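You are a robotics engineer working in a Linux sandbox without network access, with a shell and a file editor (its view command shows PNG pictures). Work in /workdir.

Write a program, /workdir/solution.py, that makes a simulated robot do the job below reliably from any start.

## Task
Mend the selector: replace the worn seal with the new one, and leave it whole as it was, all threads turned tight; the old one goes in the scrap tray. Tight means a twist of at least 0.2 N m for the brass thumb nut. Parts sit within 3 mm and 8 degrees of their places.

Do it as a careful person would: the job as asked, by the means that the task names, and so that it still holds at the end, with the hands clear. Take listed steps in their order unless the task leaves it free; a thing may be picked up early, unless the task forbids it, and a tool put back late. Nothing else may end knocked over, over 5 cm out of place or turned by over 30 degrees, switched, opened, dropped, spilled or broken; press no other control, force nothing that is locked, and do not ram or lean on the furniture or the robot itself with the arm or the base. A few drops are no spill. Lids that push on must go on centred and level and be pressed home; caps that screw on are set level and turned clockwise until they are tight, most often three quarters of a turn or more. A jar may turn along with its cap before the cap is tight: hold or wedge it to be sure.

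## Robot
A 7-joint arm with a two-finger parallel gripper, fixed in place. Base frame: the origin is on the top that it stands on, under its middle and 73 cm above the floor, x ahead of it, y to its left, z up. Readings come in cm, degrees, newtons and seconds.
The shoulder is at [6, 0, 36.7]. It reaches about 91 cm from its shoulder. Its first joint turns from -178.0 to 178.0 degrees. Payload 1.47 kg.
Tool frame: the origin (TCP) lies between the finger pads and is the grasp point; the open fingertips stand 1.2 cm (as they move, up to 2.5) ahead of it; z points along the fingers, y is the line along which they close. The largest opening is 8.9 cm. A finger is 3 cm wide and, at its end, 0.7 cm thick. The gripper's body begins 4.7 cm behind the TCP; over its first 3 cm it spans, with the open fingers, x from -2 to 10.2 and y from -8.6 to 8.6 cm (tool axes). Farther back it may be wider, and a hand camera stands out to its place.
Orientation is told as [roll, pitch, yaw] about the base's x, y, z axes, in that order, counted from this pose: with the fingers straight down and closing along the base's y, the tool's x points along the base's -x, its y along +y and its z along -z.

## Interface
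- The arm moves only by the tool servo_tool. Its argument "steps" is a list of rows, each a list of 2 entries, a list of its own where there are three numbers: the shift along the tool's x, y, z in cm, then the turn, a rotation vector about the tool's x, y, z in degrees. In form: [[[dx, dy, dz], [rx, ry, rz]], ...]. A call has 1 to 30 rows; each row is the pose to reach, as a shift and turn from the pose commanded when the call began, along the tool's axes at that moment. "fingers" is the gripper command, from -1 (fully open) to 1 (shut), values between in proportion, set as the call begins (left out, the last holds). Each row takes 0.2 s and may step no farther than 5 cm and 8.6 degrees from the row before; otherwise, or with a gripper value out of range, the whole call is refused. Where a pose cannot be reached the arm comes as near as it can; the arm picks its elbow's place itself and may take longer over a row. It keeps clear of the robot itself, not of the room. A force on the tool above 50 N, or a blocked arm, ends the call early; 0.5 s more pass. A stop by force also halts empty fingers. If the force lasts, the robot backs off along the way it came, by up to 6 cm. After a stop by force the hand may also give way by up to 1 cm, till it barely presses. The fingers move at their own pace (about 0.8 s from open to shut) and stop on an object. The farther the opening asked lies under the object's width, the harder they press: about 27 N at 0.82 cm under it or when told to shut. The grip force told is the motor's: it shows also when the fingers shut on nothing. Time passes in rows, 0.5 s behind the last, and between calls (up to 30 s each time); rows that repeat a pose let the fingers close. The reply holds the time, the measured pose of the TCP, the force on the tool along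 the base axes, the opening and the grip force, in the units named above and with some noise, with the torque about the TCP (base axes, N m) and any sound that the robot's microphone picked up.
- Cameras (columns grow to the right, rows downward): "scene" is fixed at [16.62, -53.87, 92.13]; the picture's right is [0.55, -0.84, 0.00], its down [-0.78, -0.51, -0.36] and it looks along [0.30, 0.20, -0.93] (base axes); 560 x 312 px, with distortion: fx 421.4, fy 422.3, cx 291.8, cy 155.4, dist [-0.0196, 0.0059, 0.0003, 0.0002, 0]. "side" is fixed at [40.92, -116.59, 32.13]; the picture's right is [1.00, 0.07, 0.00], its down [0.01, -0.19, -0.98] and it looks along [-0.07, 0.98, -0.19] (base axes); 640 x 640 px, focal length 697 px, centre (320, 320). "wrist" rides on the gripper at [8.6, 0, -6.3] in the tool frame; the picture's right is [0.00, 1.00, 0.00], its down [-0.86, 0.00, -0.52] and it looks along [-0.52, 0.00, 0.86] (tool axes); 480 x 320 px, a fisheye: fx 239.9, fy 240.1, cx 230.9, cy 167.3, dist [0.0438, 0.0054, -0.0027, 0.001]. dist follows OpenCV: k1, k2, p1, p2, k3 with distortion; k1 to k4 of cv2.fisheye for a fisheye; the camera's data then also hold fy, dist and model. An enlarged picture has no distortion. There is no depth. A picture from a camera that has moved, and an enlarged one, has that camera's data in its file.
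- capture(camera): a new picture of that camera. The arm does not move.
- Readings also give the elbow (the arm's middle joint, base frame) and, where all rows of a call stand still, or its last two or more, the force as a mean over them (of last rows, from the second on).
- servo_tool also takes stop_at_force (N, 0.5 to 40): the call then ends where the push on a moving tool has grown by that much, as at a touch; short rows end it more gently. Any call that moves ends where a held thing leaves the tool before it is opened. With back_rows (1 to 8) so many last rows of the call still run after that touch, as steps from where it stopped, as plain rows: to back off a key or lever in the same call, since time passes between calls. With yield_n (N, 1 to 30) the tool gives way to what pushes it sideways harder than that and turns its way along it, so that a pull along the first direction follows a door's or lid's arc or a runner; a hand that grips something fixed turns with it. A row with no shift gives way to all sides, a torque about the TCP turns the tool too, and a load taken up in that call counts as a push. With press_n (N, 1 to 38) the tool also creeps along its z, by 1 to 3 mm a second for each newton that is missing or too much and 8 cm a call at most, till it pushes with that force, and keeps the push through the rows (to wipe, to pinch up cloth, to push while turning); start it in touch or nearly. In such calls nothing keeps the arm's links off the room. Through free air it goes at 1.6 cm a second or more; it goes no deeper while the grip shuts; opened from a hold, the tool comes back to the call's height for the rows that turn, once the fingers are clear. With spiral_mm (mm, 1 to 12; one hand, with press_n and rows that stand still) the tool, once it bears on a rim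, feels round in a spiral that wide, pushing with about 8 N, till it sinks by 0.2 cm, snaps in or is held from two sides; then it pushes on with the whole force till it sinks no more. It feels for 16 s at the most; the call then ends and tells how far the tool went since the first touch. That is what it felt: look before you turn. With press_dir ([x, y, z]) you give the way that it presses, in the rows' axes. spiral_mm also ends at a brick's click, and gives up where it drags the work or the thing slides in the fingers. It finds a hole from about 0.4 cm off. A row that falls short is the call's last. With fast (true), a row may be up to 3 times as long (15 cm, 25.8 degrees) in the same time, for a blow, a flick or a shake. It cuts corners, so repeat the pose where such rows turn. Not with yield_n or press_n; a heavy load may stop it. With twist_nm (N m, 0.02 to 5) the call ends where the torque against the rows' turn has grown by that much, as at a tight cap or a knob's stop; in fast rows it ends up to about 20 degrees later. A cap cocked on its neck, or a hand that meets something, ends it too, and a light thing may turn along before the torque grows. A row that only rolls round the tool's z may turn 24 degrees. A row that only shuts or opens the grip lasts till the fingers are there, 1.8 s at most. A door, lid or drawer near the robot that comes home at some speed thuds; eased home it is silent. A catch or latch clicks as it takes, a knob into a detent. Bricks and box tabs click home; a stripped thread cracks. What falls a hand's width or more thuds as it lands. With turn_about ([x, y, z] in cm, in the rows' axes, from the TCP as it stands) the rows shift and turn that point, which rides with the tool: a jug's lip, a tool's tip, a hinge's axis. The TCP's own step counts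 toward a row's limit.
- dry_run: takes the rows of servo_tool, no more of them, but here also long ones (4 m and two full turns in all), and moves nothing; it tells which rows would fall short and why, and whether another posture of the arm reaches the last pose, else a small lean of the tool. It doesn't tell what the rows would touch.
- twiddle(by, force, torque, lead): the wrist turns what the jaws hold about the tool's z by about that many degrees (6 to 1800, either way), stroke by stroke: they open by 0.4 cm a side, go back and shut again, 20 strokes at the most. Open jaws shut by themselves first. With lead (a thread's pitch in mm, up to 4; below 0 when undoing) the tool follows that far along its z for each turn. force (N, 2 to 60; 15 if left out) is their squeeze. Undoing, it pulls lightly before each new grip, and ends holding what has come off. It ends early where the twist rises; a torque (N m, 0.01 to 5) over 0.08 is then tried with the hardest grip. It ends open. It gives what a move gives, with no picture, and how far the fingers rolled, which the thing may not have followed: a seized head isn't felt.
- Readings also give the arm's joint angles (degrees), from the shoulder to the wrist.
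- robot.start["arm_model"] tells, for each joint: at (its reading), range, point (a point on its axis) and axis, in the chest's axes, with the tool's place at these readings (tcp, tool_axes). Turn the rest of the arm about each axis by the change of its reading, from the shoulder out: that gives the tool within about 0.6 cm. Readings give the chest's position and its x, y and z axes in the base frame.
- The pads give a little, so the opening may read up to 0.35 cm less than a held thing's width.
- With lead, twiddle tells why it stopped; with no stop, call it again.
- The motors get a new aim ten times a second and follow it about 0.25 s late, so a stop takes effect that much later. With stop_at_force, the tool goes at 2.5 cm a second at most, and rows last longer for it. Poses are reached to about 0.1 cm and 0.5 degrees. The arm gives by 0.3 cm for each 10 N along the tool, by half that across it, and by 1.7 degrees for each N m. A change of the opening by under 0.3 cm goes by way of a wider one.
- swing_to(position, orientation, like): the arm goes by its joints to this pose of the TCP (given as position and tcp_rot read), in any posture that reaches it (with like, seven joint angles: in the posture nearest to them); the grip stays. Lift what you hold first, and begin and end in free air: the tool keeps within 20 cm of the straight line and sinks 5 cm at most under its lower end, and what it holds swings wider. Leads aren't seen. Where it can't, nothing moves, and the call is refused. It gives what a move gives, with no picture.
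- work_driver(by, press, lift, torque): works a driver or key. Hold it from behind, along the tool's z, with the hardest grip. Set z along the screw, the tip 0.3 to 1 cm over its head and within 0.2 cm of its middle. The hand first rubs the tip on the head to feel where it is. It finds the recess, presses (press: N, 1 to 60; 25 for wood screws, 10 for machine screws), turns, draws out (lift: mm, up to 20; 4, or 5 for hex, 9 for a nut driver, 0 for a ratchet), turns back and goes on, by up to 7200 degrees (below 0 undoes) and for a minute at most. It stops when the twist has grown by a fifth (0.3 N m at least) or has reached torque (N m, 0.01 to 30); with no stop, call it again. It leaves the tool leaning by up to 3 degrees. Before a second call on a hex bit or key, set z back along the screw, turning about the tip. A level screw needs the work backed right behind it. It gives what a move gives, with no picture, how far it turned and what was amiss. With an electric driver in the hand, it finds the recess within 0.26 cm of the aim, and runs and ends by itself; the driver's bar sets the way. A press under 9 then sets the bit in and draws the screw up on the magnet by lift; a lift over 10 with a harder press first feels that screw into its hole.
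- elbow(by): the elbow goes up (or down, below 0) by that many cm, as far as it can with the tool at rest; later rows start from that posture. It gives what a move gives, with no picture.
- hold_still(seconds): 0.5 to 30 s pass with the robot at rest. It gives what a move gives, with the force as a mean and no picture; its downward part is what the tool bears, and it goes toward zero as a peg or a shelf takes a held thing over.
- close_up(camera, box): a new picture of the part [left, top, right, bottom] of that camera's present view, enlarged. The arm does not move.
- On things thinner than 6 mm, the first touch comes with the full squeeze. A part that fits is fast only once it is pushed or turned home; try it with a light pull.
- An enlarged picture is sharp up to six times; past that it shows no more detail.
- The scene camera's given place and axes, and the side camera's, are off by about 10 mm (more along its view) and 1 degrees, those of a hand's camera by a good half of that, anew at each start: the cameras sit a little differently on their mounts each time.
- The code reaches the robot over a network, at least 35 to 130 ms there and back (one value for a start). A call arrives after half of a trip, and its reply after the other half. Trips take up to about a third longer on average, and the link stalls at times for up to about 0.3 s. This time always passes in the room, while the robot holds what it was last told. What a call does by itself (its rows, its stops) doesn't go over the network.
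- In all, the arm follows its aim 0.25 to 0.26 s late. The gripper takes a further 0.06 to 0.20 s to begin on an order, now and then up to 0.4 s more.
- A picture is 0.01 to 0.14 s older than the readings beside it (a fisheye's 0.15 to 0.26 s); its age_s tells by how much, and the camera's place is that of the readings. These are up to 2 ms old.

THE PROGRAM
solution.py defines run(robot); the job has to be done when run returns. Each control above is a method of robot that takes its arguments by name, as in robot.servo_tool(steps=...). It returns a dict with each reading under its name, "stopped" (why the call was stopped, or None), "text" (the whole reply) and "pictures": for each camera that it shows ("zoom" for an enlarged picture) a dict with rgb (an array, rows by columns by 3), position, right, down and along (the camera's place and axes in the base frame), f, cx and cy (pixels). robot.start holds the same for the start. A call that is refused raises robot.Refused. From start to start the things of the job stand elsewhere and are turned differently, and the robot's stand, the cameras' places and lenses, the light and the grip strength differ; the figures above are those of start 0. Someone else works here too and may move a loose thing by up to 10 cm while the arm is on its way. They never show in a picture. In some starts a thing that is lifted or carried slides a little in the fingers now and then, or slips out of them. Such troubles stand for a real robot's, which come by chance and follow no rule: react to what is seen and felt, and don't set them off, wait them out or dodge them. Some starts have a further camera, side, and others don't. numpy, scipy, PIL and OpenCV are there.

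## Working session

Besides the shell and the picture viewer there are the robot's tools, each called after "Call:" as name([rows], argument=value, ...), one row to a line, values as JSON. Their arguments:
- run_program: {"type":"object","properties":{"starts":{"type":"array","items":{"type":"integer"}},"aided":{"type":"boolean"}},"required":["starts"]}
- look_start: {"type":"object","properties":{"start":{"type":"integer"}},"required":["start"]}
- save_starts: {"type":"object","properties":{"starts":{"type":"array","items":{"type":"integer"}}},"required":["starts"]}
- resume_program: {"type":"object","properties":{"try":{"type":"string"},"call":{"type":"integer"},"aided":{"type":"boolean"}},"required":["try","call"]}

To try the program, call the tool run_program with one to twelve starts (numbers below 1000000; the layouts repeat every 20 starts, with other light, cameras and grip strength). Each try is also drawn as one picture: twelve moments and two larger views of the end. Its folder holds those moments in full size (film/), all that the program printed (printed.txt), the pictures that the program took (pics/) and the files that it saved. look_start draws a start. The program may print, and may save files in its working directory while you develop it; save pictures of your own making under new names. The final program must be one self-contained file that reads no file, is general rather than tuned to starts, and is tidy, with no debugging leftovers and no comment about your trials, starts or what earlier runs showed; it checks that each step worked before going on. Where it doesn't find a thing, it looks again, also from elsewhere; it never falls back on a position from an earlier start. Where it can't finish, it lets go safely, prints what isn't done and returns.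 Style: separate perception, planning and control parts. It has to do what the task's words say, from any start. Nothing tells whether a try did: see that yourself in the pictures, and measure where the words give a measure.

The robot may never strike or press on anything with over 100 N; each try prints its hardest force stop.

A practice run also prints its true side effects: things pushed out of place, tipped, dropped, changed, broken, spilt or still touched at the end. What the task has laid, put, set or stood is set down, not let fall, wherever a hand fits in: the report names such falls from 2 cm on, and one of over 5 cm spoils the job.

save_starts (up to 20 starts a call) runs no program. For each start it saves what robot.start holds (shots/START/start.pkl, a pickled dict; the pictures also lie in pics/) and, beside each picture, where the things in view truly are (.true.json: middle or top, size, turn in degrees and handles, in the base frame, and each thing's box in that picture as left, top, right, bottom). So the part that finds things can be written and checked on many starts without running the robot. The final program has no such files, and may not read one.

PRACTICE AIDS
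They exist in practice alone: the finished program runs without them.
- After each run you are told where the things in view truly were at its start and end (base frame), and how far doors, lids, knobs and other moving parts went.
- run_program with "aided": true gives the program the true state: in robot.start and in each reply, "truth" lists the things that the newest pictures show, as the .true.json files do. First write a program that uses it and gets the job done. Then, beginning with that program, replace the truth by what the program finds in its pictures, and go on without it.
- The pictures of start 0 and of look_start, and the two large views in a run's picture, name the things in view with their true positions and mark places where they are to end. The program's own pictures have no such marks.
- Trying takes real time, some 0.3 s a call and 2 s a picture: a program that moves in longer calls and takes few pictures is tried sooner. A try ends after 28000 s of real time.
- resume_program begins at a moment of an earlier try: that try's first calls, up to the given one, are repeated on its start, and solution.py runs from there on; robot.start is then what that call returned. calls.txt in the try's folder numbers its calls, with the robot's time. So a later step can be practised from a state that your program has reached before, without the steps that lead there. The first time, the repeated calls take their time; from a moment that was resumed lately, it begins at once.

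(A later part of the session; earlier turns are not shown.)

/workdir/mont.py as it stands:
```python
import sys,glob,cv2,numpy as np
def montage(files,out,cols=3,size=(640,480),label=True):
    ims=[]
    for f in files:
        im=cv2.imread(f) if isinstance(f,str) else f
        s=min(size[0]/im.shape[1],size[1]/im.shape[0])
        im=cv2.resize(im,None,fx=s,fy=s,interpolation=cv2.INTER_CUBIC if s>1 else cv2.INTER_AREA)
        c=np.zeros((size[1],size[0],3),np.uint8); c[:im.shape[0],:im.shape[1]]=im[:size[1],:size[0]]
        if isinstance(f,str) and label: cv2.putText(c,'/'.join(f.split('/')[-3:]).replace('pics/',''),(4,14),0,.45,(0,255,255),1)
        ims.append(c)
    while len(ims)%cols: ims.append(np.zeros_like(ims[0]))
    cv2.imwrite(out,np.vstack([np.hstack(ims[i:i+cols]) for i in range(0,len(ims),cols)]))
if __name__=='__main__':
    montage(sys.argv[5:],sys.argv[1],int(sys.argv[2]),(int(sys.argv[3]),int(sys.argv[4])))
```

```bash
cd /workdir && cat src/d_parts.py
```

```text
FLAT, FREE = np.eye(3)[:2], np.eye(3)


def slab(size, corner):
    """Corners of a box that stands on the origin and whose upright edges are rounded."""
    rounding = ring(corner, [0, size[2]], 20) @ turn(9 * UP)
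    return rounding + np.sign(rounding) * [size[0] / 2 - corner, size[1] / 2 - corner, 0]


class Part:
    """A loose thing: its shape, how it shows in a picture, and where it was last seen."""
    size, solids, masks = None, None, None
    waist = None            # diameter, lower and upper end of the round that the fingers hold
    ledge = 0.0             # height of what juts out under the waist
    rests = (0,)            # the tilts at which it stays lying
    tolerance = 0.06        # the largest misfit of a true sighting

    def __init__(self, name, pose=None):
        self.name, self.pose = name, pose

    @property
    def middle(self):
        return self.pose.apply(self.size[2] / 2 * UP)

    @property
    def points(self):
        return np.vstack(self.solids)

    @property
    def boxes(self):
        """Places and sizes of boxes that hold the thing."""
        return [((0, 0, 0), self.size)]

    def glimpses(self, view, z):
        """Places over the height z where a wide picture may show the thing."""
        return spots(view, self.masks(view)[1], z + self.size[2] / 2, 0.55 * self.size[1], 1.6 * self.size[0])

    def sight(self, view, point):
        inner, outer = (outline(view, mask, point, self.size[1]) for mask in self.masks(view))
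        if inner is None:
            return None
        pixels = np.vstack([inner, inner if outer is None else outer])
        return Silhouette(view, pixels, np.arange(len(pixels)) < len(inner), self.solids)

    def locate(self, sightings, ground):
        """The pose that sightings from several sides show, or None; ground(point) is what bears it."""
        point, landmark = triangulate(sightings), sightings[0].landmark
        level = ground(point)
        yaws = range(0, 180, 20) if any(isinstance(seen, Marks) for seen in sightings) else [0]

        def lying(tilt, turns):
            tilts = ring(tilt, [0], 12 if tilt % 180 else 1)
            axes = [turn(vector) @ turn(yaw * UP) for vector in tilts for yaw in yaws]
            return best_fit(sightings, [Pose(point - R @ landmark, R) for R in axes], FREE, turns)

        def likeliest(poses, gap):
            poses = [pose for pose in poses if misfit(sightings, pose) < self.tolerance
                     and -0.3 < pose.apply(self.points)[:, 2].min() - level < gap]
            return min(poses, key=lambda pose: misfit(sightings, pose) + 0.01 * (pose.tilt > 1), default=None)

        resting = [lying(tilt, UP) for tilt in self.rests]
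        return (likeliest(resting, 0.3) or likeliest(resting, 3.0)
                or likeliest([lying(tilt, FREE) for tilt in range(0, 181, 45)], 3.0))


class Nut(Part):
    size = (2 * NUT_RADIUS, 2 * NUT_RADIUS, NUT_HEIGHT)
    solids = [ring(NUT_RADIUS, [COLLAR_HEIGHT, NUT_HEIGHT]), ring(COLLAR_RADIUS, [0, COLLAR_HEIGHT], 18)]
    masks = staticmethod(brass_masks)
    rests = (0, 44, 90, 180)
    waist = (2 * NUT_RADIUS, COLLAR_HEIGHT, NUT_HEIGHT)


class WornSeal(Part):
    size = (2 * SEAL_RADIUS, 2 * SEAL_RADIUS, SEAL_HEIGHT)
    solids = [ring(SEAL_RADIUS, [0, SEAL_HEIGHT])]
    masks = staticmethod(brown_masks)
    rests = (0, 90)
    waist = (2 * SEAL_RADIUS, 0.0, SEAL_HEIGHT)


class NewSeal(WornSeal):
    masks = staticmethod(cream_masks)
    GROOVES = np.array([[x * GROOVE_LENGTH / 2, y * GROOVE_OFFSET, SEAL_HEIGHT]
                        for x, y in ((1, 1), (-1, 1), (-1, -1), (1, -1))])

    def sight(self, view, point):
        ends = groove_ends(view, point)
        return super().sight(view, point) if ends is None else Marks(view, ends, self.GROOVES)


class Stator(Part):
    size = (*PLATE_SIZE[:2], STATOR_HEIGHT)
    solids = [lattice(np.linspace(-0.5, 0.5, 13), (-0.5, 0, 0.5), (0, 1)) * PLATE_SIZE,
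              ring(BOSS_RADIUS, [STATOR_HEIGHT], 8)]
    waist = (2 * BOSS_RADIUS, PLATE_SIZE[2], BOSS_TOP)
    ledge = PLATE_SIZE[2]
    boxes = [((0, 0, 0), PLATE_SIZE), ((0, 0, 0), (2 * BOSS_RADIUS, 2 * BOSS_RADIUS, STATOR_HEIGHT))]
    PORTS = ring(PORT_CIRCLE, [STATOR_HEIGHT], 6)

    def glimpses(self, view, z):
        tan = (view.hue > 20) & (view.hue < 50) & (view.saturation > 0.25) & (view.saturation < 0.6)
        merged = cv2.dilate(tan.astype(np.uint8), disc(view.focal[0] / (view.camera.p[2] - z)))
        return spots(view, merged, z + STATOR_HEIGHT, 2.2, 5.0)

    def sight(self, view, point):
        bores = port_bores(view, point + STATOR_HEIGHT / 2 * UP)
        return None if bores is None else Marks(view, bores, self.PORTS)

    def locate(self, sightings, ground):
        """The ports repeat every 60 degrees; the plate's long edges tell which way it lies."""
        pose = super().locate(sightings, ground)
        if pose is None:
            return None
        along = np.concatenate([np.linspace(-6, -3, 8), np.linspace(3, 6, 8)])
        across = np.linspace(-0.15, 0.15, 7) + PLATE_SIZE[1] / 2

        def edge_contrast(trial):
            strips = [seen.view.sample(seen.view.grey, trial.apply(lattice(along, side * across, [PLATE_SIZE[2]])))
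                      for seen in sightings for side in (-1, 1)]
            steps = np.ptp(np.reshape(strips, (-1, len(across))), axis=1)
            return np.median(np.append(steps[np.isfinite(steps)], 0))

        pose = max((pose @ Pose.level(0 * UP, yaw) for yaw in (0, 60, 120)), key=edge_contrast)
        return pose if pose.R[:, 0] @ self.pose.R[:, 0] > 0 else pose @ Pose.level(0 * UP, 180)


class Tray(Part):
    size = TRAY_SIZE
    solids = [slab(TRAY_SIZE, 1.0)]
    masks = staticmethod(red_masks)
    tolerance = 0.1

    @property
    def boxes(self):
        length, width, height = TRAY_SIZE
        ends = [((x * (length - TRAY_WALL), 0, 0), (TRAY_WALL, width, height)) for x in (-0.5, 0.5)]
        sides = [((0, y * (width - TRAY_WALL), 0), (length, TRAY_WALL, height)) for y in (-0.5, 0.5)]
        return [((0, 0, 0), (length, width, TRAY_FLOOR))] + ends + sides

    def holds(self, part):
        return bool(np.all(np.abs(self.pose.local(part.middle)) < np.array(TRAY_SIZE) * [0.45, 0.45, 0.85]))

    def locate_in(self, view, place):
        """The tray's pose from one picture of a place on the table, or None."""
        seen = self.sight(view, place)
        if seen is None:
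            return None
        guesses = [Pose.level(place * [1, 1, 0], yaw) for yaw in range(0, 180, 15)]
        pose = best_fit([seen], guesses, FLAT, UP, tries=5)
        return pose if misfit([seen], pose) < self.tolerance + 2.2 / view.scale_at(place) else None
```

```bash
cd /workdir && cat src/e_hand.py src/f_plan.py; cat dbg_log.py dbg_base.py dbg_t.py; cat lg.sh ll.sh ed.py strokes.py
```

```text
# ============================================================================
# Planning
# ============================================================================

FULL_OPENING, HALF_FINGER = 8.9, 1.5
CAMERA_PLACE = (8.6, 0.0, -6.3)
TIP_CLEARANCE = 0.25
JAW_PLAY = 1.3
MAX_SPIN = 150.0


def hand_axes(yaw, lean=(0, 0, 0)):
    """Tool axes for fingers down and turned by yaw, then leant by a rotation vector."""
    return turn(lean) @ turn(yaw * UP) @ np.diag([-1.0, 1.0, -1.0])


def yaw_and_lean(hand):
    lean = turn_between(-UP, hand.axis)
    return heading(-turn(-lean) @ hand.R[:, 0]), lean


def fingertip(opening):
    """How far the fingertips stand ahead of the TCP."""
    return float(np.interp(opening, [0, 1.2, 2.5, 3.2, 4, 5, 6, 7.5, 8.9],
                           [2.44, 2.56, 2.54, 2.52, 2.44, 2.30, 2.13, 1.75, 1.24]))


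def hand_points(opening):
    """Points on the outside of the fingers, the gripper, its camera and the wrist, in the tool frame."""
    tip, across = fingertip(opening), np.linspace(-HALF_FINGER, HALF_FINGER, 5)

    def sides(*outward):
        return [side * (opening / 2 + y) for y in outward for side in (-1, 1)]

    return np.vstack([
        lattice(across, sides(0, 0.7), [tip]),
        lattice(across, sides(0, 1.4), [tip - 1, tip - 2.5, tip - 4]),
        lattice((-1, 1), sides(2.0), [-2.5]),
        lattice((-1, 1), sides(3.2), [-5]),
        lattice((-1, 1), sides(4.4), [-7.5]),
        lattice((-2, 0, 2), range(-4, 5, 2), [-4.7]),
        lattice((-3.7, 3.7), range(-5, 6, 2), [-7.5]),
        lattice((4, 5.5, 7, 8.5, 10, 11.5), np.linspace(-3, 3, 5), [-5.5]),
        lattice((-6, -4.8), np.linspace(-3, 3, 5), [-7.5, -11.5]),
        ring(6.0, [-12, -18, -24], 12)])


class Reach:
    """What the arm can reach, from the lengths in its model."""

    def __init__(self, start):
        model = start["arm_model"]
        points, tcp = np.array(model["point"], float), np.array(model["tcp"], float)
        tool_z = np.array(model["axis"][6], float)
        self.shoulder = np.array(start["chest position"]) + points[1] @ np.array(start["chest axes"])
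        self.length = np.linalg.norm(points[3] - points[1]) + np.linalg.norm(points[5] - points[3])
        self.wrist_behind = abs(np.dot(tcp - points[5], tool_z))
        self.wrist_aside = np.linalg.norm(np.cross(tcp - points[5], tool_z))

    def bearing(self, point):
        return heading(point - self.shoulder)

    def spin(self, hand):
        """The hand's turn away from the middle of the last joint's range."""
        return wrap(yaw_and_lean(hand)[0] - self.bearing(hand.p) - 180)

    def hand(self, point, spin=0.0, outward=0.0):
        """The hand at a point, with this spin, its fingers leant away from the robot."""
        bearing = self.bearing(np.asarray(point, float))
        return Pose(point, hand_axes(bearing + 180 + spin, outward * direction(bearing - 90)))

    def slack(self, hand):
        """How much farther the arm could stretch with the hand there."""
        flange = hand.p - self.wrist_behind * hand.axis - self.shoulder
        along = np.dot(flange, hand.axis)
        across = np.linalg.norm(flange - along * hand.axis) - self.wrist_aside
        return self.length - np.hypot(along, across)

    def allows(self, hand, spin=MAX_SPIN):
        wrist = hand.p - self.wrist_behind * hand.axis
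        return (self.slack(hand) > 0.8 and abs(self.spin(hand)) <= spin
                and flat_distance(wrist, self.shoulder) > 17)

    def between(self, start, goal, last_joint=0.0):
        """The way from start to goal as a function on 0..1, and the angle that it turns by."""
        (yaw, lean), (_, goal_lean) = yaw_and_lean(start), yaw_and_lean(goal)
        spin = wrap(self.spin(start) + last_joint) - last_joint
        swing = self.spin(goal) - spin + wrap(self.bearing(goal.p) - self.bearing(start.p))

        def pose(t):
            return Pose(start.p + t * (goal.p - start.p),
                        hand_axes(yaw + t * swing, lean + t * (goal_lean - lean)))
        return pose, abs(swing) + np.linalg.norm(goal_lean - lean)


def box_distance(points, pose, size):
    """Signed distances of points from a box that stands on the origin of pose."""
    half = np.array(size) / 2
    beyond = np.abs(pose.local(points) - half[2] * UP) - half
    return np.linalg.norm(np.maximum(beyond, 0), axis=-1) + np.minimum(beyond.max(axis=-1), 0)


class World:
    """The valve, the loose things and a map of the table; whatever else is there counts as tall."""
    CELL, EXTENT = 0.5, 50.0
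    UNKNOWN_SLOPE, UNKNOWN_HEIGHT = 2.5, 28.0
    ROBOT_STAND = (34.0, 34.0, 12.0)

    def __init__(self, valve, things):
        self.valve, self.things = valve, things
        self.studs = [valve.apply([x, 0, 0]) for x in (-STUD_X, STUD_X)]
        steps = np.arange(-self.EXTENT, self.EXTENT + self.CELL / 2, self.CELL)
        self.cells = valve.apply(lattice(steps, steps, [0])).reshape(len(steps), len(steps), 3)
        self.seen_bare, self.explained = np.zeros((2, len(steps), len(steps)), bool)
        self.bare_map = self.room_map = None

    def map_table(self, views):
        """Adds the bare table in these pictures, and what the known things cover, to the map."""
        for view in views:
            self.seen_bare |= view.sample(table_mask(view, self.valve), self.cells, 0) > 0
        self.explained |= np.min([box_distance(self.cells, *box) for box in self.boxes()], axis=0) < 1.0
        unknown = ndimage.binary_opening(~(self.seen_bare | self.explained), disc(6 / self.CELL), border_value=1)
        depth = ndimage.distance_transform_edt
        self.bare_map = depth(ndimage.binary_closing(self.seen_bare)) * self.CELL
        self.room_map = (depth(~unknown) - depth(unknown)) * self.CELL

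    def _look_up(self, grid, points):
        cells = np.rint((self.valve.local(points)[..., :2] + self.EXTENT) / self.CELL).astype(int)
        cells = np.clip(cells, 0, len(grid) - 1)
        return grid[cells[..., 0], cells[..., 1]]

    def bare(self, points):
        """How far the table was seen bare round the points."""
        return self._look_up(self.bare_map, points)

    def room(self, points):
        """How far the points are, in plan, from the table's edge and from unknown things."""
        return self._look_up(self.room_map, points)

    def boxes(self, without=None):
        """Poses and sizes of boxes that hold the known things."""
        boxes = [(Pose(), self.ROBOT_STAND), (self.valve, BODY_SIZE), (self.valve, FOOT_SIZE),
                 (self.valve, (ROTOR_WIDTH, ROTOR_WIDTH, ROTOR_TOP))]
        boxes += [(Pose(stud, self.valve.R), (POST_WIDTH, POST_WIDTH, STUD_TOP)) for stud in self.studs]
        for thing in self.things:
            if thing is not without and thing.pose is not None:
                boxes += [(thing.pose @ Pose(place), size) for place, size in thing.boxes]
        return boxes

    def ground(self, point, without=None):
        """Height of the highest broad surface under a point."""
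        tops = [pose.p[2] + size[2] for pose, size in self.boxes(without)
                if min(size[:2]) > 2.5 and box_distance(pose.at_height(point[2]).local(point), Pose(), size) < 0.01]
        return max([top for top in tops if top < point[2]], default=0.0)

    def clearances(self, points, without=None):
        """The least distance of the points from the known things, and from the unknown ones."""
        known = min(box_distance(points, *box).min() for box in self.boxes(without))
        z = points[..., 2]
        unknown = np.maximum(self.room(points) + z / self.UNKNOWN_SLOPE, z - self.UNKNOWN_HEIGHT).min()
        return known, unknown


@dataclass
class Grip:
    """A held part, its pose in the tool frame, and the pose that a picture of it then gave."""
    part: Part
    pose: Pose
    shown: Pose = None

    @property
    def slant(self):
        """The angle between the part's axis and the fingers."""
        return 180 - self.pose.tilt

    @property
    def overlap(self):
        """How much of the part's waist lies between the fingers."""
        width, _, top = self.part.waist
        return fingertip(width) - self.pose.apply(top * UP)[2]

    @property
    def points(self):
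        return self.pose.apply(self.part.points)

    def hand_for(self, pose):
        return pose @ self.pose.inverse()


class Planner:
    """Chooses poses of the hand that the arm reaches and that keep clear of everything."""
    CRUISE = 3.8

    def __init__(self, reach, world):
        self.reach, self.world = reach, world

    def _best(self, options, opening, part, what):
        """Of (cost, poses of the hand) the poses with the least cost and the most room."""
        body = hand_points(opening)
        best, least = None, np.inf
        for cost, hands in sorted(options, key=lambda option: option[0]):
            if cost >= least:
                break
            if not all(self.reach.allows(hand) and self.reach.allows(hand.shifted(6 * UP)) for hand in hands):
                continue
            points = np.array([hand.apply(body) for hand in hands])
            if points[:, body[:, 2] < -2, 2].min() < 1.2:
                continue
            known, unknown = self.world.clearances(points, part)
            cost += 4 * max(1.0 - known, 0) + 1.5 * max(1.5 - unknown, 0)
            if known > 0.1 and unknown > -2 and cost < least:
                best, least = hands, cost
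        if best is None:
            raise Trouble(f"there is no room to {what}")
        return best

    def _effort(self, hand, now):
        """A small cost for turning the wrist, and for ending near its limits."""
        spin = self.reach.spin(hand)
        return abs(spin - self.reach.spin(now)) / 900 + abs(spin) / 600

    def lookouts(self, point, spin, opening, part):
        """Two poses, with about this spin, from which the camera sees a point from above and aslant."""
        options = []
        for trial, outward, distance in product(range(-135, 136, 15), (0, 20, 35), (9, 12, 16, 22)):
            hand = self.reach.hand(point, trial, outward)
            hands = [hand @ Pose([x, 0, -distance]) for x in (-7, 1)]
            sight_lines = np.array([np.linspace(point, hand.apply(CAMERA_PLACE), 12)[2:] for hand in hands])
            hidden = max(1.8 - self.world.clearances(sight_lines, part)[0], 0)
            options.append((abs(trial - spin) / 60 + outward / 15 + distance / 6 + 3 * hidden, hands))
        return self._best(options, opening, part, f"look at the {part.name}")

    def grasp(self, part, now):
        """The hand round the part's waist, as nearly along the part's axis as there is room for."""
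        width, low, high = part.waist
        middle = part.pose.apply((low + high) / 2 * UP)
        floor = part.pose.apply(part.points)[:, 2].min()
        if part.ledge:
            floor = part.pose.apply(part.ledge * UP)[2]
        room = middle[2] - floor - TIP_CLEARANCE
        if 12 < part.pose.tilt < 168:
            yaws = heading(part.pose.axis) + np.array([0, 180])
        else:
            yaws = self.reach.bearing(middle) + np.arange(0, 360, 10)
        leans = {0, 10, 20, 30, 40, 50, min(round(part.pose.tilt), 55)}
        options = []
        for yaw, lean, side in product(yaws, leans, (-1, 1)):
            sin, cos = np.sin(np.radians(lean)), np.cos(np.radians(lean))
            depth, aside = min(room, 1.0), 0.0
            if lean and not part.ledge:
                # One corner of a leaning finger comes lowest: hold the part near that corner.
                depth = min(0.55, room / (sin + cos))
                aside = max(HALF_FINGER - (room - depth * cos) / sin, 0.0)
            axes = hand_axes(yaw) @ turn([0, side * lean, 0])
            hand = Pose(middle, axes) @ Pose([side * aside, 0, depth - fingertip(width)])
            slant = np.linalg.norm(turn_between(-hand.axis, part.pose.axis))
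            options.append((slant / 8 + self._effort(hand, now), [hand]))
        return self._best(options, width + JAW_PLAY, part, f"grasp the {part.name}")[0]

    def _resting(self, grip, place, axes):
        """The hand with these axes whose part is over a place, and part or fingers just touch down."""
        hand = Pose(place, axes)
        hand = hand.shifted(place - (hand @ grip.pose).apply(grip.part.size[2] / 2 * UP))
        tips = lattice((-HALF_FINGER, HALF_FINGER), [0], [fingertip(grip.part.waist[0])])
        return hand.shifted((place[2] - hand.apply(np.vstack([grip.points, tips]))[:, 2].min()) * UP)

    def _stances(self, grip, step):
        """Costs and axes of the hand that stand the part upright, on its edge, or else anyhow."""
        for yaw in np.arange(0, 360, step) + self.world.valve.yaw:
            axes = hand_axes(yaw)
            righting = turn_between(axes @ grip.pose.axis, UP)
            for tilt in (0, 15, 25, 90, 100, 108):
                if tilt == 0 or grip.slant > tilt + 10:
                    yield tilt / 8, turn(righting - tilt * unit(righting)) @ axes
            yield 25, axes

    def parking(self, grip, now):
        """The hand that sets the held part down on bare table nearby, well away from the rest."""
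        world, part = self.world, grip.part
        places = world.valve.apply(lattice(range(-28, 15, 2), range(-20, 21, 2), [0]))
        places = places[(world.bare(places) > 2.5) & (world.room(places) > 5)]
        options = []
        for cost, axes in self._stances(grip, 30):
            hand = self._resting(grip, np.zeros(3), axes)
            feet = places[:, None] + hand.apply(grip.points) * [1, 1, 0]
            apart = np.min([box_distance(feet, pose.at_height(0), size).min(axis=1)
                            for pose, size in world.boxes(part)], axis=0)
            bare, room = world.bare(feet).min(axis=1), world.room(feet).min(axis=1)
            costs = cost + 0.8 * np.maximum(4.5 - apart, 0) + 0.25 * np.maximum(12 - room, 0)
            for index in np.flatnonzero((apart > 1.5) & (bare > 0.5)):
                there = hand.shifted(places[index])
                options.append((costs[index] + flat_distance(there.p, now.p) / 12 + self._effort(there, now)
                                + 0.3 * max(6 - self.reach.slack(there), 0), [there]))
        return self._best(options, part.waist[0] + JAW_PLAY, part, f"set the {part.name} down")[0]

    def scrapping(self, grip, tray, now):
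        """The hand that lays the held part on the tray's floor, leaning out no more than it must."""
        options = []
        for place in tray.pose.apply(lattice((-2, -1, 0, 1, 2), (-1, 0, 1), [TRAY_FLOOR])):
            for spin, outward in product(range(-135, 136, 15), range(0, 51, 10)):
                hand = self._resting(grip, place, self.reach.hand(place, spin, outward).R).shifted(0.2 * UP)
                sideways = abs(hand.R[2, 1])
                if sideways < 0.2:
                    options.append((outward / 15 + 5 * sideways + flat_distance(place, tray.pose.p) / 3
                                    + self._effort(hand, now), [hand]))
        return self._best(options, grip.part.waist[0] + JAW_PLAY, grip.part, "reach into the tray")[0]

    def seating(self, grip, seats, now):
        """The hand that holds the part in the handiest of these equivalent poses."""
        hands = [hand for hand in map(grip.hand_for, seats) if self.reach.allows(hand)]
        return min(hands, key=lambda hand: self._effort(hand, now), default=None)

    def route(self, start, goal, opening, grip):
        """Waypoints up from start, across as low as is safe, and down to goal."""
        body = hand_points(opening) if grip is None else np.vstack([hand_points(opening), grip.points])
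        for height in np.arange(min(start.p[2], goal.p[2]), 40, 1.0):
            up, over = (pose.at_height(max(pose.p[2], height)) for pose in (start, goal))
            way, angle = self.reach.between(up, over)
            count = int(flat_distance(up.p, over.p) + angle / 6) + 2
            points = np.vstack([way(t).apply(body) for t in np.linspace(0, 1, count)])
            known, unknown = self.world.clearances(points, grip and grip.part)
            if points[:, 2].min() > self.CRUISE and known > 1.0 and unknown > 0.5:
                break
        return [up, over, goal]




# ---- development logging ----
import pickle,time,traceback
np.set_printoptions(precision=3,suppress=True,linewidth=200)
_H={}
class _Spy:
    def __init__(s,r): s.r=r; s.start=r.start; s.Refused=r.Refused; s.n=0; s.t=0; s.f=open('log.txt','w')
    def log(s,*a): print('%3d %6.1f'%(s.n,s.t),*a,file=s.f,flush=True)
    def __getattr__(s,name):
        def call(**k):
            s.n+=1; r=getattr(s.r,name)(**k); s.t=r.get('time',s.t)
            for p in r.get('pictures',{}).values(): _H[tuple(p['position'])]=(_J.arm.hand.p,_J.arm.hand.R)
            kk={a:b for a,b in k.items() if a!='steps'}
            if name not in('capture','close_up'):
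                s.log('   .',name[:5],len(k.get('steps',[])),np.round(k['steps'][-1],2).ravel().tolist() if 'steps' in k else '',kk,'p',r['position'],'F',r['wrist_force'],'M',r['moment'],'gap',r['finger_gap'],r['gripper_force'],'j7',r['joint angles'][6],r['stopped'] or '', [l for l in r['text'].split('\n') if 'sound' in l.lower() or 'reach' in l or 'heard' in l] or '')
            return r
        return call
def _show(x):
    if isinstance(x,Pose):
        q=_J.scout.world.valve.inverse()@x if _J.scout.world else x
        return 'P(%s yaw %.1f tilt %.1f)'%(q.p,q.yaw,q.tilt)
    if isinstance(x,Part): return x.name+':'+_show(x.pose)
    if isinstance(x,(list,tuple)): return '['+' '.join(_show(y) for y in x)+']'
    if isinstance(x,(Marks,Silhouette,View,Grip)) or callable(x): return type(x).__name__
    if isinstance(x,float): return '%.3f'%x
    return str(x)
def _trace(cls,*names,extra=None):
    for name in names:
        def mk(f,name):
            def g(self,*a,**k):
                t=time.process_time()
                try: r=f(self,*a,**k)
                except Exception as e: _S.log(name,'RAISED',repr(e)); raise
                _S.log(name,_show(a),'->',_show(r),extra(self,a,r) if extra else '','cpu %.1f'%(time.process_time()-t)); return r
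            return g
        setattr(cls,name,mk(getattr(cls,name),name))
def _gp(p): return 'None' if p is None else '%s sl %.1f yaw %.1f'%(p.p,180-p.tilt,p.yaw)
_trace(Scout,'_examine','find_tray','confirm','glance_round')
_trace(Scout,'_calibrate',extra=lambda s,a,r:(s.eyes.mount.p,turn_vector(s.eyes.mount.R),s.eyes.tint))
_trace(Scout,'check_grip',extra=lambda s,a,r:'pose '+_gp(s.arm.grip.pose)+' shown '+_gp(s.arm.grip.shown))
_trace(Part,'locate',extra=lambda s,a,r:r and round(misfit(a[0],r),3))
_trace(Tray,'locate_in')
_trace(Handler,'pick','park','_touch_down','unscrew','start_nut','run_down','tighten','seat','lay_in')
_trace(Planner,'grasp','parking','scrapping',extra=lambda s,a,r:'spin %.0f'%s.reach.spin(r))
_cal=calibrate
def calibrate(S,m,g):
    r=_cal(S,m,g); _S.log('calibrate',np.array([misfit([x],r[1]) for x in S])); return r
_fit=fit
def fit(S,g,sh,tu=()):
    r=_fit(S,g,sh,tu)
    import sys
    if sys._getframe(1).f_code.co_name in('confirm','check_grip'): _S.log('  fit d',_J.arm.hand.R.T@(r.p-g.p),'rot',_J.arm.hand.R.T@turn_vector(r.R@g.R.T),'mis %.3f chg %.3f'%(misfit(S,r),np.mean(np.abs(S[0].errors(g)-S[0].errors(r)))))
    return r
_init=Job.__init__
def _i(s,r):
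    global _J
    _J=s; _init(s,r)
Job.__init__=_i
_run=run
def run(robot):
    global _S
    _S=_Spy(robot)
    try: _run(_S)
    except Exception: _S.log(traceback.format_exc()); print(traceback.format_exc()[-600:])
    pickle.dump(_H,open('hands.pkl','wb')); e=_J.scout.eyes; v=_J.scout.world and _J.scout.world.valve
    pickle.dump(((e.mount.p,e.mount.R),e.tint,v and (v.p,v.R)),open('state.pkl','wb'))


_M={'at': [-66.46, -8.13, 3.29, 127.67, 0.54, 60.44, 116.53], 'range': [[-175.0, 175.0], [-116.0, 118.0], [-175.0, 175.0], [-3.0, 181.0], [-175.0, 175.0], [-95.0, 178.0], [-175.0, 175.0]], 'point': [[6.0, 0.0, 0.0], [6.0, 0.0, 0.0], [4.35, 3.8, 29.01], [6.69, -0.84, 29.75], [21.78, -30.88, 19.6], [21.78, -30.88, 19.6], [25.17, -37.68, 9.9]], 'axis': [[0.0, 0.0, 1.0], [0.9168, 0.3994, 0.0], [-0.0565, 0.1296, 0.99], [0.8926, 0.4509, -0.0081], [0.3886, -0.7782, -0.4933], [0.8947, 0.4468, 0.0], [0.0, 0.0, -1.0]], 'slides': [False, False, False, False, False, False, False], 'tcp': [25.17, -37.68, -5.08], 'tool_axes': [[-1.0, -0.0001, 0.0], [-0.0001, 1.0, 0.0], [0.0, 0.0, -1.0]]}
def setup(robot):
    global arm,reach,show,go,ramp,turn_by
    reach=Reach({**robot.start,'arm_model':_M}); arm=Arm(robot,reach)
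    studs=[np.array([37.27,-28.08,10.15]),np.array([45.47,-36.28,10.15])]
    def yaw(i):
        U=arm.reply.get('truth',[]); U=U['things'] if isinstance(U,dict) else U
        return [(x['centre'][2],int(x['yaw'])) for x in U if 'nut' in x['name'] and abs(x['centre'][0]-studs[i][0])<1][:1]
    def go(i,spin):
        arm.open(3.8); arm.move(arm.aim.shifted(4*UP)); h=reach.hand(studs[i],spin); arm.move(h.shifted(4*UP)); arm.settle(); arm.move(h); arm.wait(1,fingers=1.0)
    def turn_by(i,a):
        go(i,a/2); arm.screw(a); print('turn',i,a,yaw(i))
    def ramp(i,Ts):
        out=[]
        for T in Ts:
            go(i,130); arm.screw(260,step=9,**({'twist_nm':T} if T else {})); out.append('%s%s:%s'%(T,'*' if arm.reply['stopped'] else '',yaw(i)))
            out+=[l for l in arm.reply['text'].split('\n') if 'sound' in l or 'heard' in l]
        print('ramp',i,*out)

def run(robot):
    setup(robot)
    v=View(robot.capture(camera='side')['pictures']['side']); c=v.project(np.array([37.27,-28.08,7]))
    def side():
        arm.open(3.8); a=arm.aim; arm.move(a.shifted(6*UP))
        robot.close_up(camera='side',box=[int(c[0]-40),int(c[1]-40),int(c[0]+40),int(c[1]+40)])['pictures']['zoom']['rgb']
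    side()
    turn_by(0,-270); side()
    turn_by(1,-270); turn_by(1,-270); side()
    turn_by(0,270); side()
    ramp(0,(0.07,)); side()
    ramp(0,(0.1,0.15,0.2,0.25,0,0)); side()
    turn_by(0,-160)
    go(0,140); j=arm.reply['joint angles'][6]; arm.screw(290,twist_nm=0.1); print(arm.reply['stopped'],arm.reply['joint angles'][6]-j); turn_by(0,1); side()
#!/bin/sh
# lg.sh run pattern
grep -v '    \. ' /workdir/runs/$1/log.txt | grep -E "$2" | sed -E 's/ +/ /g; s/\[ /[/g; s/ cpu 0\.[0-9]//; s/ function//; s/Silhouette/Sil/g; s/ tilt 0.0//g' | cut -c1-${3:-170}
#!/bin/sh
# ll.sh run from to
awk -v a=$2 -v b=$3 '$1>=a && $1<=b' /workdir/runs/$1/log.txt | sed -E 's/-?0\.0([],])/0\1/g; s/, /,/g; s/ +/ /g; s/\[ /[/g; s/ cpu 0\.[0-9]//; s/ function//; s/Silhouette/Sil/g; s/ tilt 0.0//g; s/; the commanded pose is now the measured one//; s/ \{\}//; s/stopped in //' | cut -c1-${4:-200}
def edit(name,*pairs):
    import glob
    f=glob.glob(f'/workdir/src/{name}_*.py')[0] if len(name)==1 else name; s=open(f).read()
    for a,b in zip(pairs[::2],pairs[1::2]):
        if isinstance(a,tuple):
            i=s.index(a[0]); j=s.index(a[1],i+1) if a[1] else len(s); s=s[:i]+b+s[j:]
        else:
            assert s.count(a)==1,(s.count(a),a); s=s.replace(a,b)
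    open(f,'w').write(s)
import sys,re
for run in sys.argv[1:]:
    out=[];j=None
    for l in open(f'runs/{run}/log.txt'):
        m=re.search(r'j7 ([-\d.]+)',l)
        if 'twist_nm' in l or ('-290.0]' in l and '-0.08' in l): out.append('%d'%(float(m.group(1))-j)+('*' if 'torque grew' in l else ''))
        if m: j=float(m.group(1))
        if re.search(r' (run_down|unscrew|tighten) ',l): print(run,l.split()[2:4],' '.join(out)); out=[]
        m=re.search(r'_examine \[(\w+ nut):P\(\[\s*([-\d.]+)\s+([-\d.]+)\s+([78][-\d.]+)',l)
        if m: print('    ',m.groups())
```

```bash
cd /workdir; cat dev.py; ls runs; ls runs/019_start2 | head; cat shots/2/pics/*scene*.true.json | head -c 2500
```

```text
import glob,json,pickle,os,sys
import numpy as np
np.set_printoptions(precision=3,suppress=True,linewidth=200)
def source(): return ''.join(open(f).read() for f in sorted(glob.glob('/workdir/src/*.py')))
open('/tmp/all.py','w').write(source())
exec(compile(source(),'/tmp/all.py','exec'),globals())
from mont import montage
def load(png):
    d=json.load(open(png[:-4]+'.json')); d['rgb']=cv2.imread(png)[...,::-1]; return d
def truth0(s):
    T={}
    for f in glob.glob(f'/workdir/shots/{s}/pics/*.true.json'):
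        for x in json.load(open(f))['things']: T[x['name']]=x
    return T
def true_valve(s):
    v=truth0(s%20)['stator head']; P=Pose.level([0,0,0],v['yaw']); q=P.local(v['centre']); q=np.round(q*2)/2; q[2]=0
    return Pose.level(P.apply(q),v['yaw'])
def state(run):
    m,tint,v=pickle.load(open(f'/workdir/runs/{run}/state.pkl','rb')); return Pose(*m),tint,v and Pose(*v)
def view(run,n,st=None):
    m,tint,v=state(st or run); f=glob.glob(f'/workdir/runs/{run}/pics/{n:03d}_*.png')[0]; return WristView(load(f),Pose(*pickle.load(open(f'/workdir/runs/{run}/hands.pkl','rb'))[tuple(json.load(open(f[:-4]+'.json'))['position'])]),m,tint)
def draw(v,*sets):
    im=np.clip(v.smooth,0,255).astype(np.uint8)[...,::-1].copy()
    for P,c in zip(sets,((0,0,255),(0,255,0),(255,0,0))):
        if P is not None:
            for p in P: cv2.circle(im,(int(round(p[0])),int(round(p[1]))),1,c,-1)
    return im
def pics(run):
    """call number -> picture number for capture/close_up calls"""
    calls=[l.split() for l in open(f'/workdir/runs/{run}/calls.txt')]
    n=[int(c[0].rstrip(':.')) for c in calls if len(c)>1 and any(k in ' '.join(c) for k in('capture','close_up'))]
    p=[int(os.path.basename(f)[:3]) for f in sorted(glob.glob(f'/workdir/runs/{run}/pics/*.png')) if not os.path.basename(f).startswith('000')]
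    return dict(zip(n,p))
def last_pics(run,call,k=2):
    P=pics(run); return [P[c] for c in sorted(P) if c<=call][-k:]
002_start3
003_start3
004_start3
005_start3
006_start23
007_start23
008_start23
009_start23
011_start1
011_start10
011_start15
011_start18
011_start2
011_start4
011_start5
011_start8
012_start10
012_start20
012_start33
012_start36
012_start4
012_start8
013_start2
013_start4
014_start2
014_start4
015_start2
015_start4
016_start2
016_start23
016_start3
016_start4
017_start2
017_start4
018_start2
018_start4
019_start2
019_start23
019_start3
019_start4
020_start4
021_start4
022_start4
023_start4
024_start4
025_start2
026_start2
027_start2
028_start2
029_start2
calls.txt
film
film.png
hands.pkl
log.txt
pics
printed.txt
solution.py
state.pkl
{"time_s": 0.0, "things": [{"name": "new seal", "centre": [39.9, -16.3, 0.6], "size": [3.2, 3.2, 1.2], "yaw": -136.0, "tilt": 0, "foot_top_z": [0.0, 1.2], "box": [231, 114, 244, 129]}, {"name": "stator head", "centre": [41.4, -32.2, 8.0], "size": [14.4, 4.0, 3.0], "yaw": -45.0, "tilt": 0, "foot_top_z": [6.5, 9.5], "box": [243, 145, 312, 174]}, {"name": "brass thumb nut", "centre": [37.3, -28.1, 8.1], "size": [2.5, 2.5, 1.6], "yaw": -45.0, "tilt": 0, "foot_top_z": [7.3, 8.9], "box": [244, 146, 257, 159]}, {"name": "brass thumb nut", "centre": [45.5, -36.3, 8.1], "size": [2.5, 2.5, 1.6], "yaw": -45.0, "tilt": 0, "foot_top_z": [7.3, 8.9], "box": [298, 155, 311, 168]}, {"name": "worn seal", "centre": [41.4, -32.2, 5.9], "size": [3.2, 3.2, 1.2], "yaw": -45.0, "tilt": 0, "foot_top_z": [5.3, 6.5]}, {"name": "scrap tray", "top": [57.5, -37.2, 0.4], "size": [10.0, 8.0], "yaw": -48.0}, {"name": "scrap tray", "centre": [57.5, -37.2, 1.4], "size": [11.0, 9.0, 2.8], "yaw": -48.0, "tilt": 0, "foot_top_z": [0.0, 2.8], "box": [323, 124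, 376, 172]}]}
```

```bash
cd /workdir && for r in 019_start2 019_start3 019_start4 019_start23; do echo == $r; ./lg.sh $r 'unscrew|RAISED' 140; done; python3 strokes.py 019_start2 019_start3 019_start4 019_start23
```

```text
== 019_start2
131 204.0 unscrew RAISED Trouble('the near nut still hangs on its thread')
155 243.8 unscrew [near nut:P([-5.795 0.011 7.997] yaw 42.6) [37.276 -28.068 0. ]] -> None
250 399.8 unscrew [far nut:P([5.763 -0.008 7.945] yaw 67.5) [45.47 -36.279 0. ]] -> None
286 460.0 park RAISED Trouble('the stator head slipped out of the fingers')
== 019_start3
143 221.8 unscrew [near nut:P([-5.774 0.041 8.044] yaw 44.0) [44.337 -35.149 0. ]] -> None
236 372.7 unscrew [far nut:P([5.745 0.001 7.953] yaw 44.1) [52.547 -43.343 0. ]] -> None
== 019_start4
157 243.6 unscrew RAISED Trouble('the near nut still hangs on its thread')
182 283.4 unscrew RAISED Trouble('the near nut still hangs on its thread')
317 500.9 unscrew [far nut:P([5.811 -0.01 7.964] yaw 43.5) [49.002 -39.817 0. ]] -> None
353 559.5 park RAISED Trouble('the stator head slipped out of the fingers')
== 019_start23
162 259.2 unscrew [near nut:P([-5.804 -0.037 7.923] yaw 47.4) [44.334 -35.16 0. ]] -> None
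256 410.6 unscrew RAISED Trouble('the far nut still hangs on its thread')
280 450.4 unscrew [far nut:P([5.818 0.015 8.004] yaw 47.6) [52.543 -43.356 0. ]] -> None
     ('near nut', '-5.804', '-0.021', '7.351')
019_start2 ['unscrew', 'RAISED'] -258 -257 -259 -258 -258 -259 -260 -260
     ('near nut', '-5.812', '0.002', '7.916')
019_start2 ['unscrew', '[near'] -262
     ('far nut', '5.808', '0.01', '7.329')
019_start2 ['unscrew', '[far'] -254 -255 -255 -255 -255 -255 -256 -255
019_start2 ['run_down', '[near'] 260 258 258 257 257 257 250*
     ('near nut', '-5.796', '0.003', '7.259')
019_start2 ['run_down', '[far'] 253 254 252 253 253 227*
     ('far nut', '5.808', '-0.001', '7.427')
019_start2 ['tighten', '[near'] 
019_start2 ['tighten', '[far'] 
     ('near nut', '-5.77', '0.024', '7.371')
019_start3 ['unscrew', '[near'] -254 -255 -255 -255 -256 -255 -255 -255
     ('far nut', '5.816', '-0.005', '7.363')
019_start3 ['unscrew', '[far'] -262 -263 -264 -263 -263 -262 -264 -263
019_start3 ['run_down', '[near'] 254 254 253 253 253 253 230*
     ('near nut', '-5.798', '0.022', '7.246')
019_start3 ['run_down', '[far'] 259 259 259 259 258 241*
     ('far nut', '5.81', '0.018', '7.327')
019_start3 ['tighten', '[near'] 
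019_start3 ['tighten', '[far'] 
     ('near nut', '-5.811', '-0.013', '7.288')
019_start4 ['unscrew', 'RAISED'] -266 -266 -266 -266 -266 -266 -266 -266
     ('near nut', '-5.81', '-0.002', '7.885')
019_start4 ['unscrew', 'RAISED'] -266
     ('near nut', '-5.381', '-0.852', '8.613')
     ('far nut', '5.79', '0.009', '7.313')
019_start4 ['unscrew', '[far'] -281 -282 -281 -281 -282 -282 -282 -282
019_start4 ['run_down', '[near'] 262 261 262 262 262 262 238*
     ('near nut', '-5.823', '0.01', '7.212')
019_start4 ['run_down', '[far'] 263 263 263 263 263 227*
     ('far nut', '5.792', '0.015', '7.346')
019_start4 ['tighten', '[near'] 
019_start4 ['tighten', '[far'] 
     ('near nut', '-5.811', '-0.02', '7.282')
019_start23 ['unscrew', '[near'] -255 -257 -257 -258 -258 -258 -258 -258
     ('far nut', '5.799', '-0.017', '7.342')
019_start23 ['unscrew', 'RAISED'] -266 -267 -267 -267 -267 -267 -267 -267
     ('far nut', '5.801', '-0.01', '7.914')
019_start23 ['unscrew', '[far'] -268
019_start23 ['run_down', '[near'] 256 256 255 255 255 256 234*
     ('near nut', '-5.808', '-0.007', '7.268')
019_start23 ['run_down', '[far'] 260 261 260 260 260 244*
     ('far nut', '5.805', '0.002', '7.381')
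019_start23 ['tighten', '[near'] 
019_start23 ['tighten', '[far'] 
```

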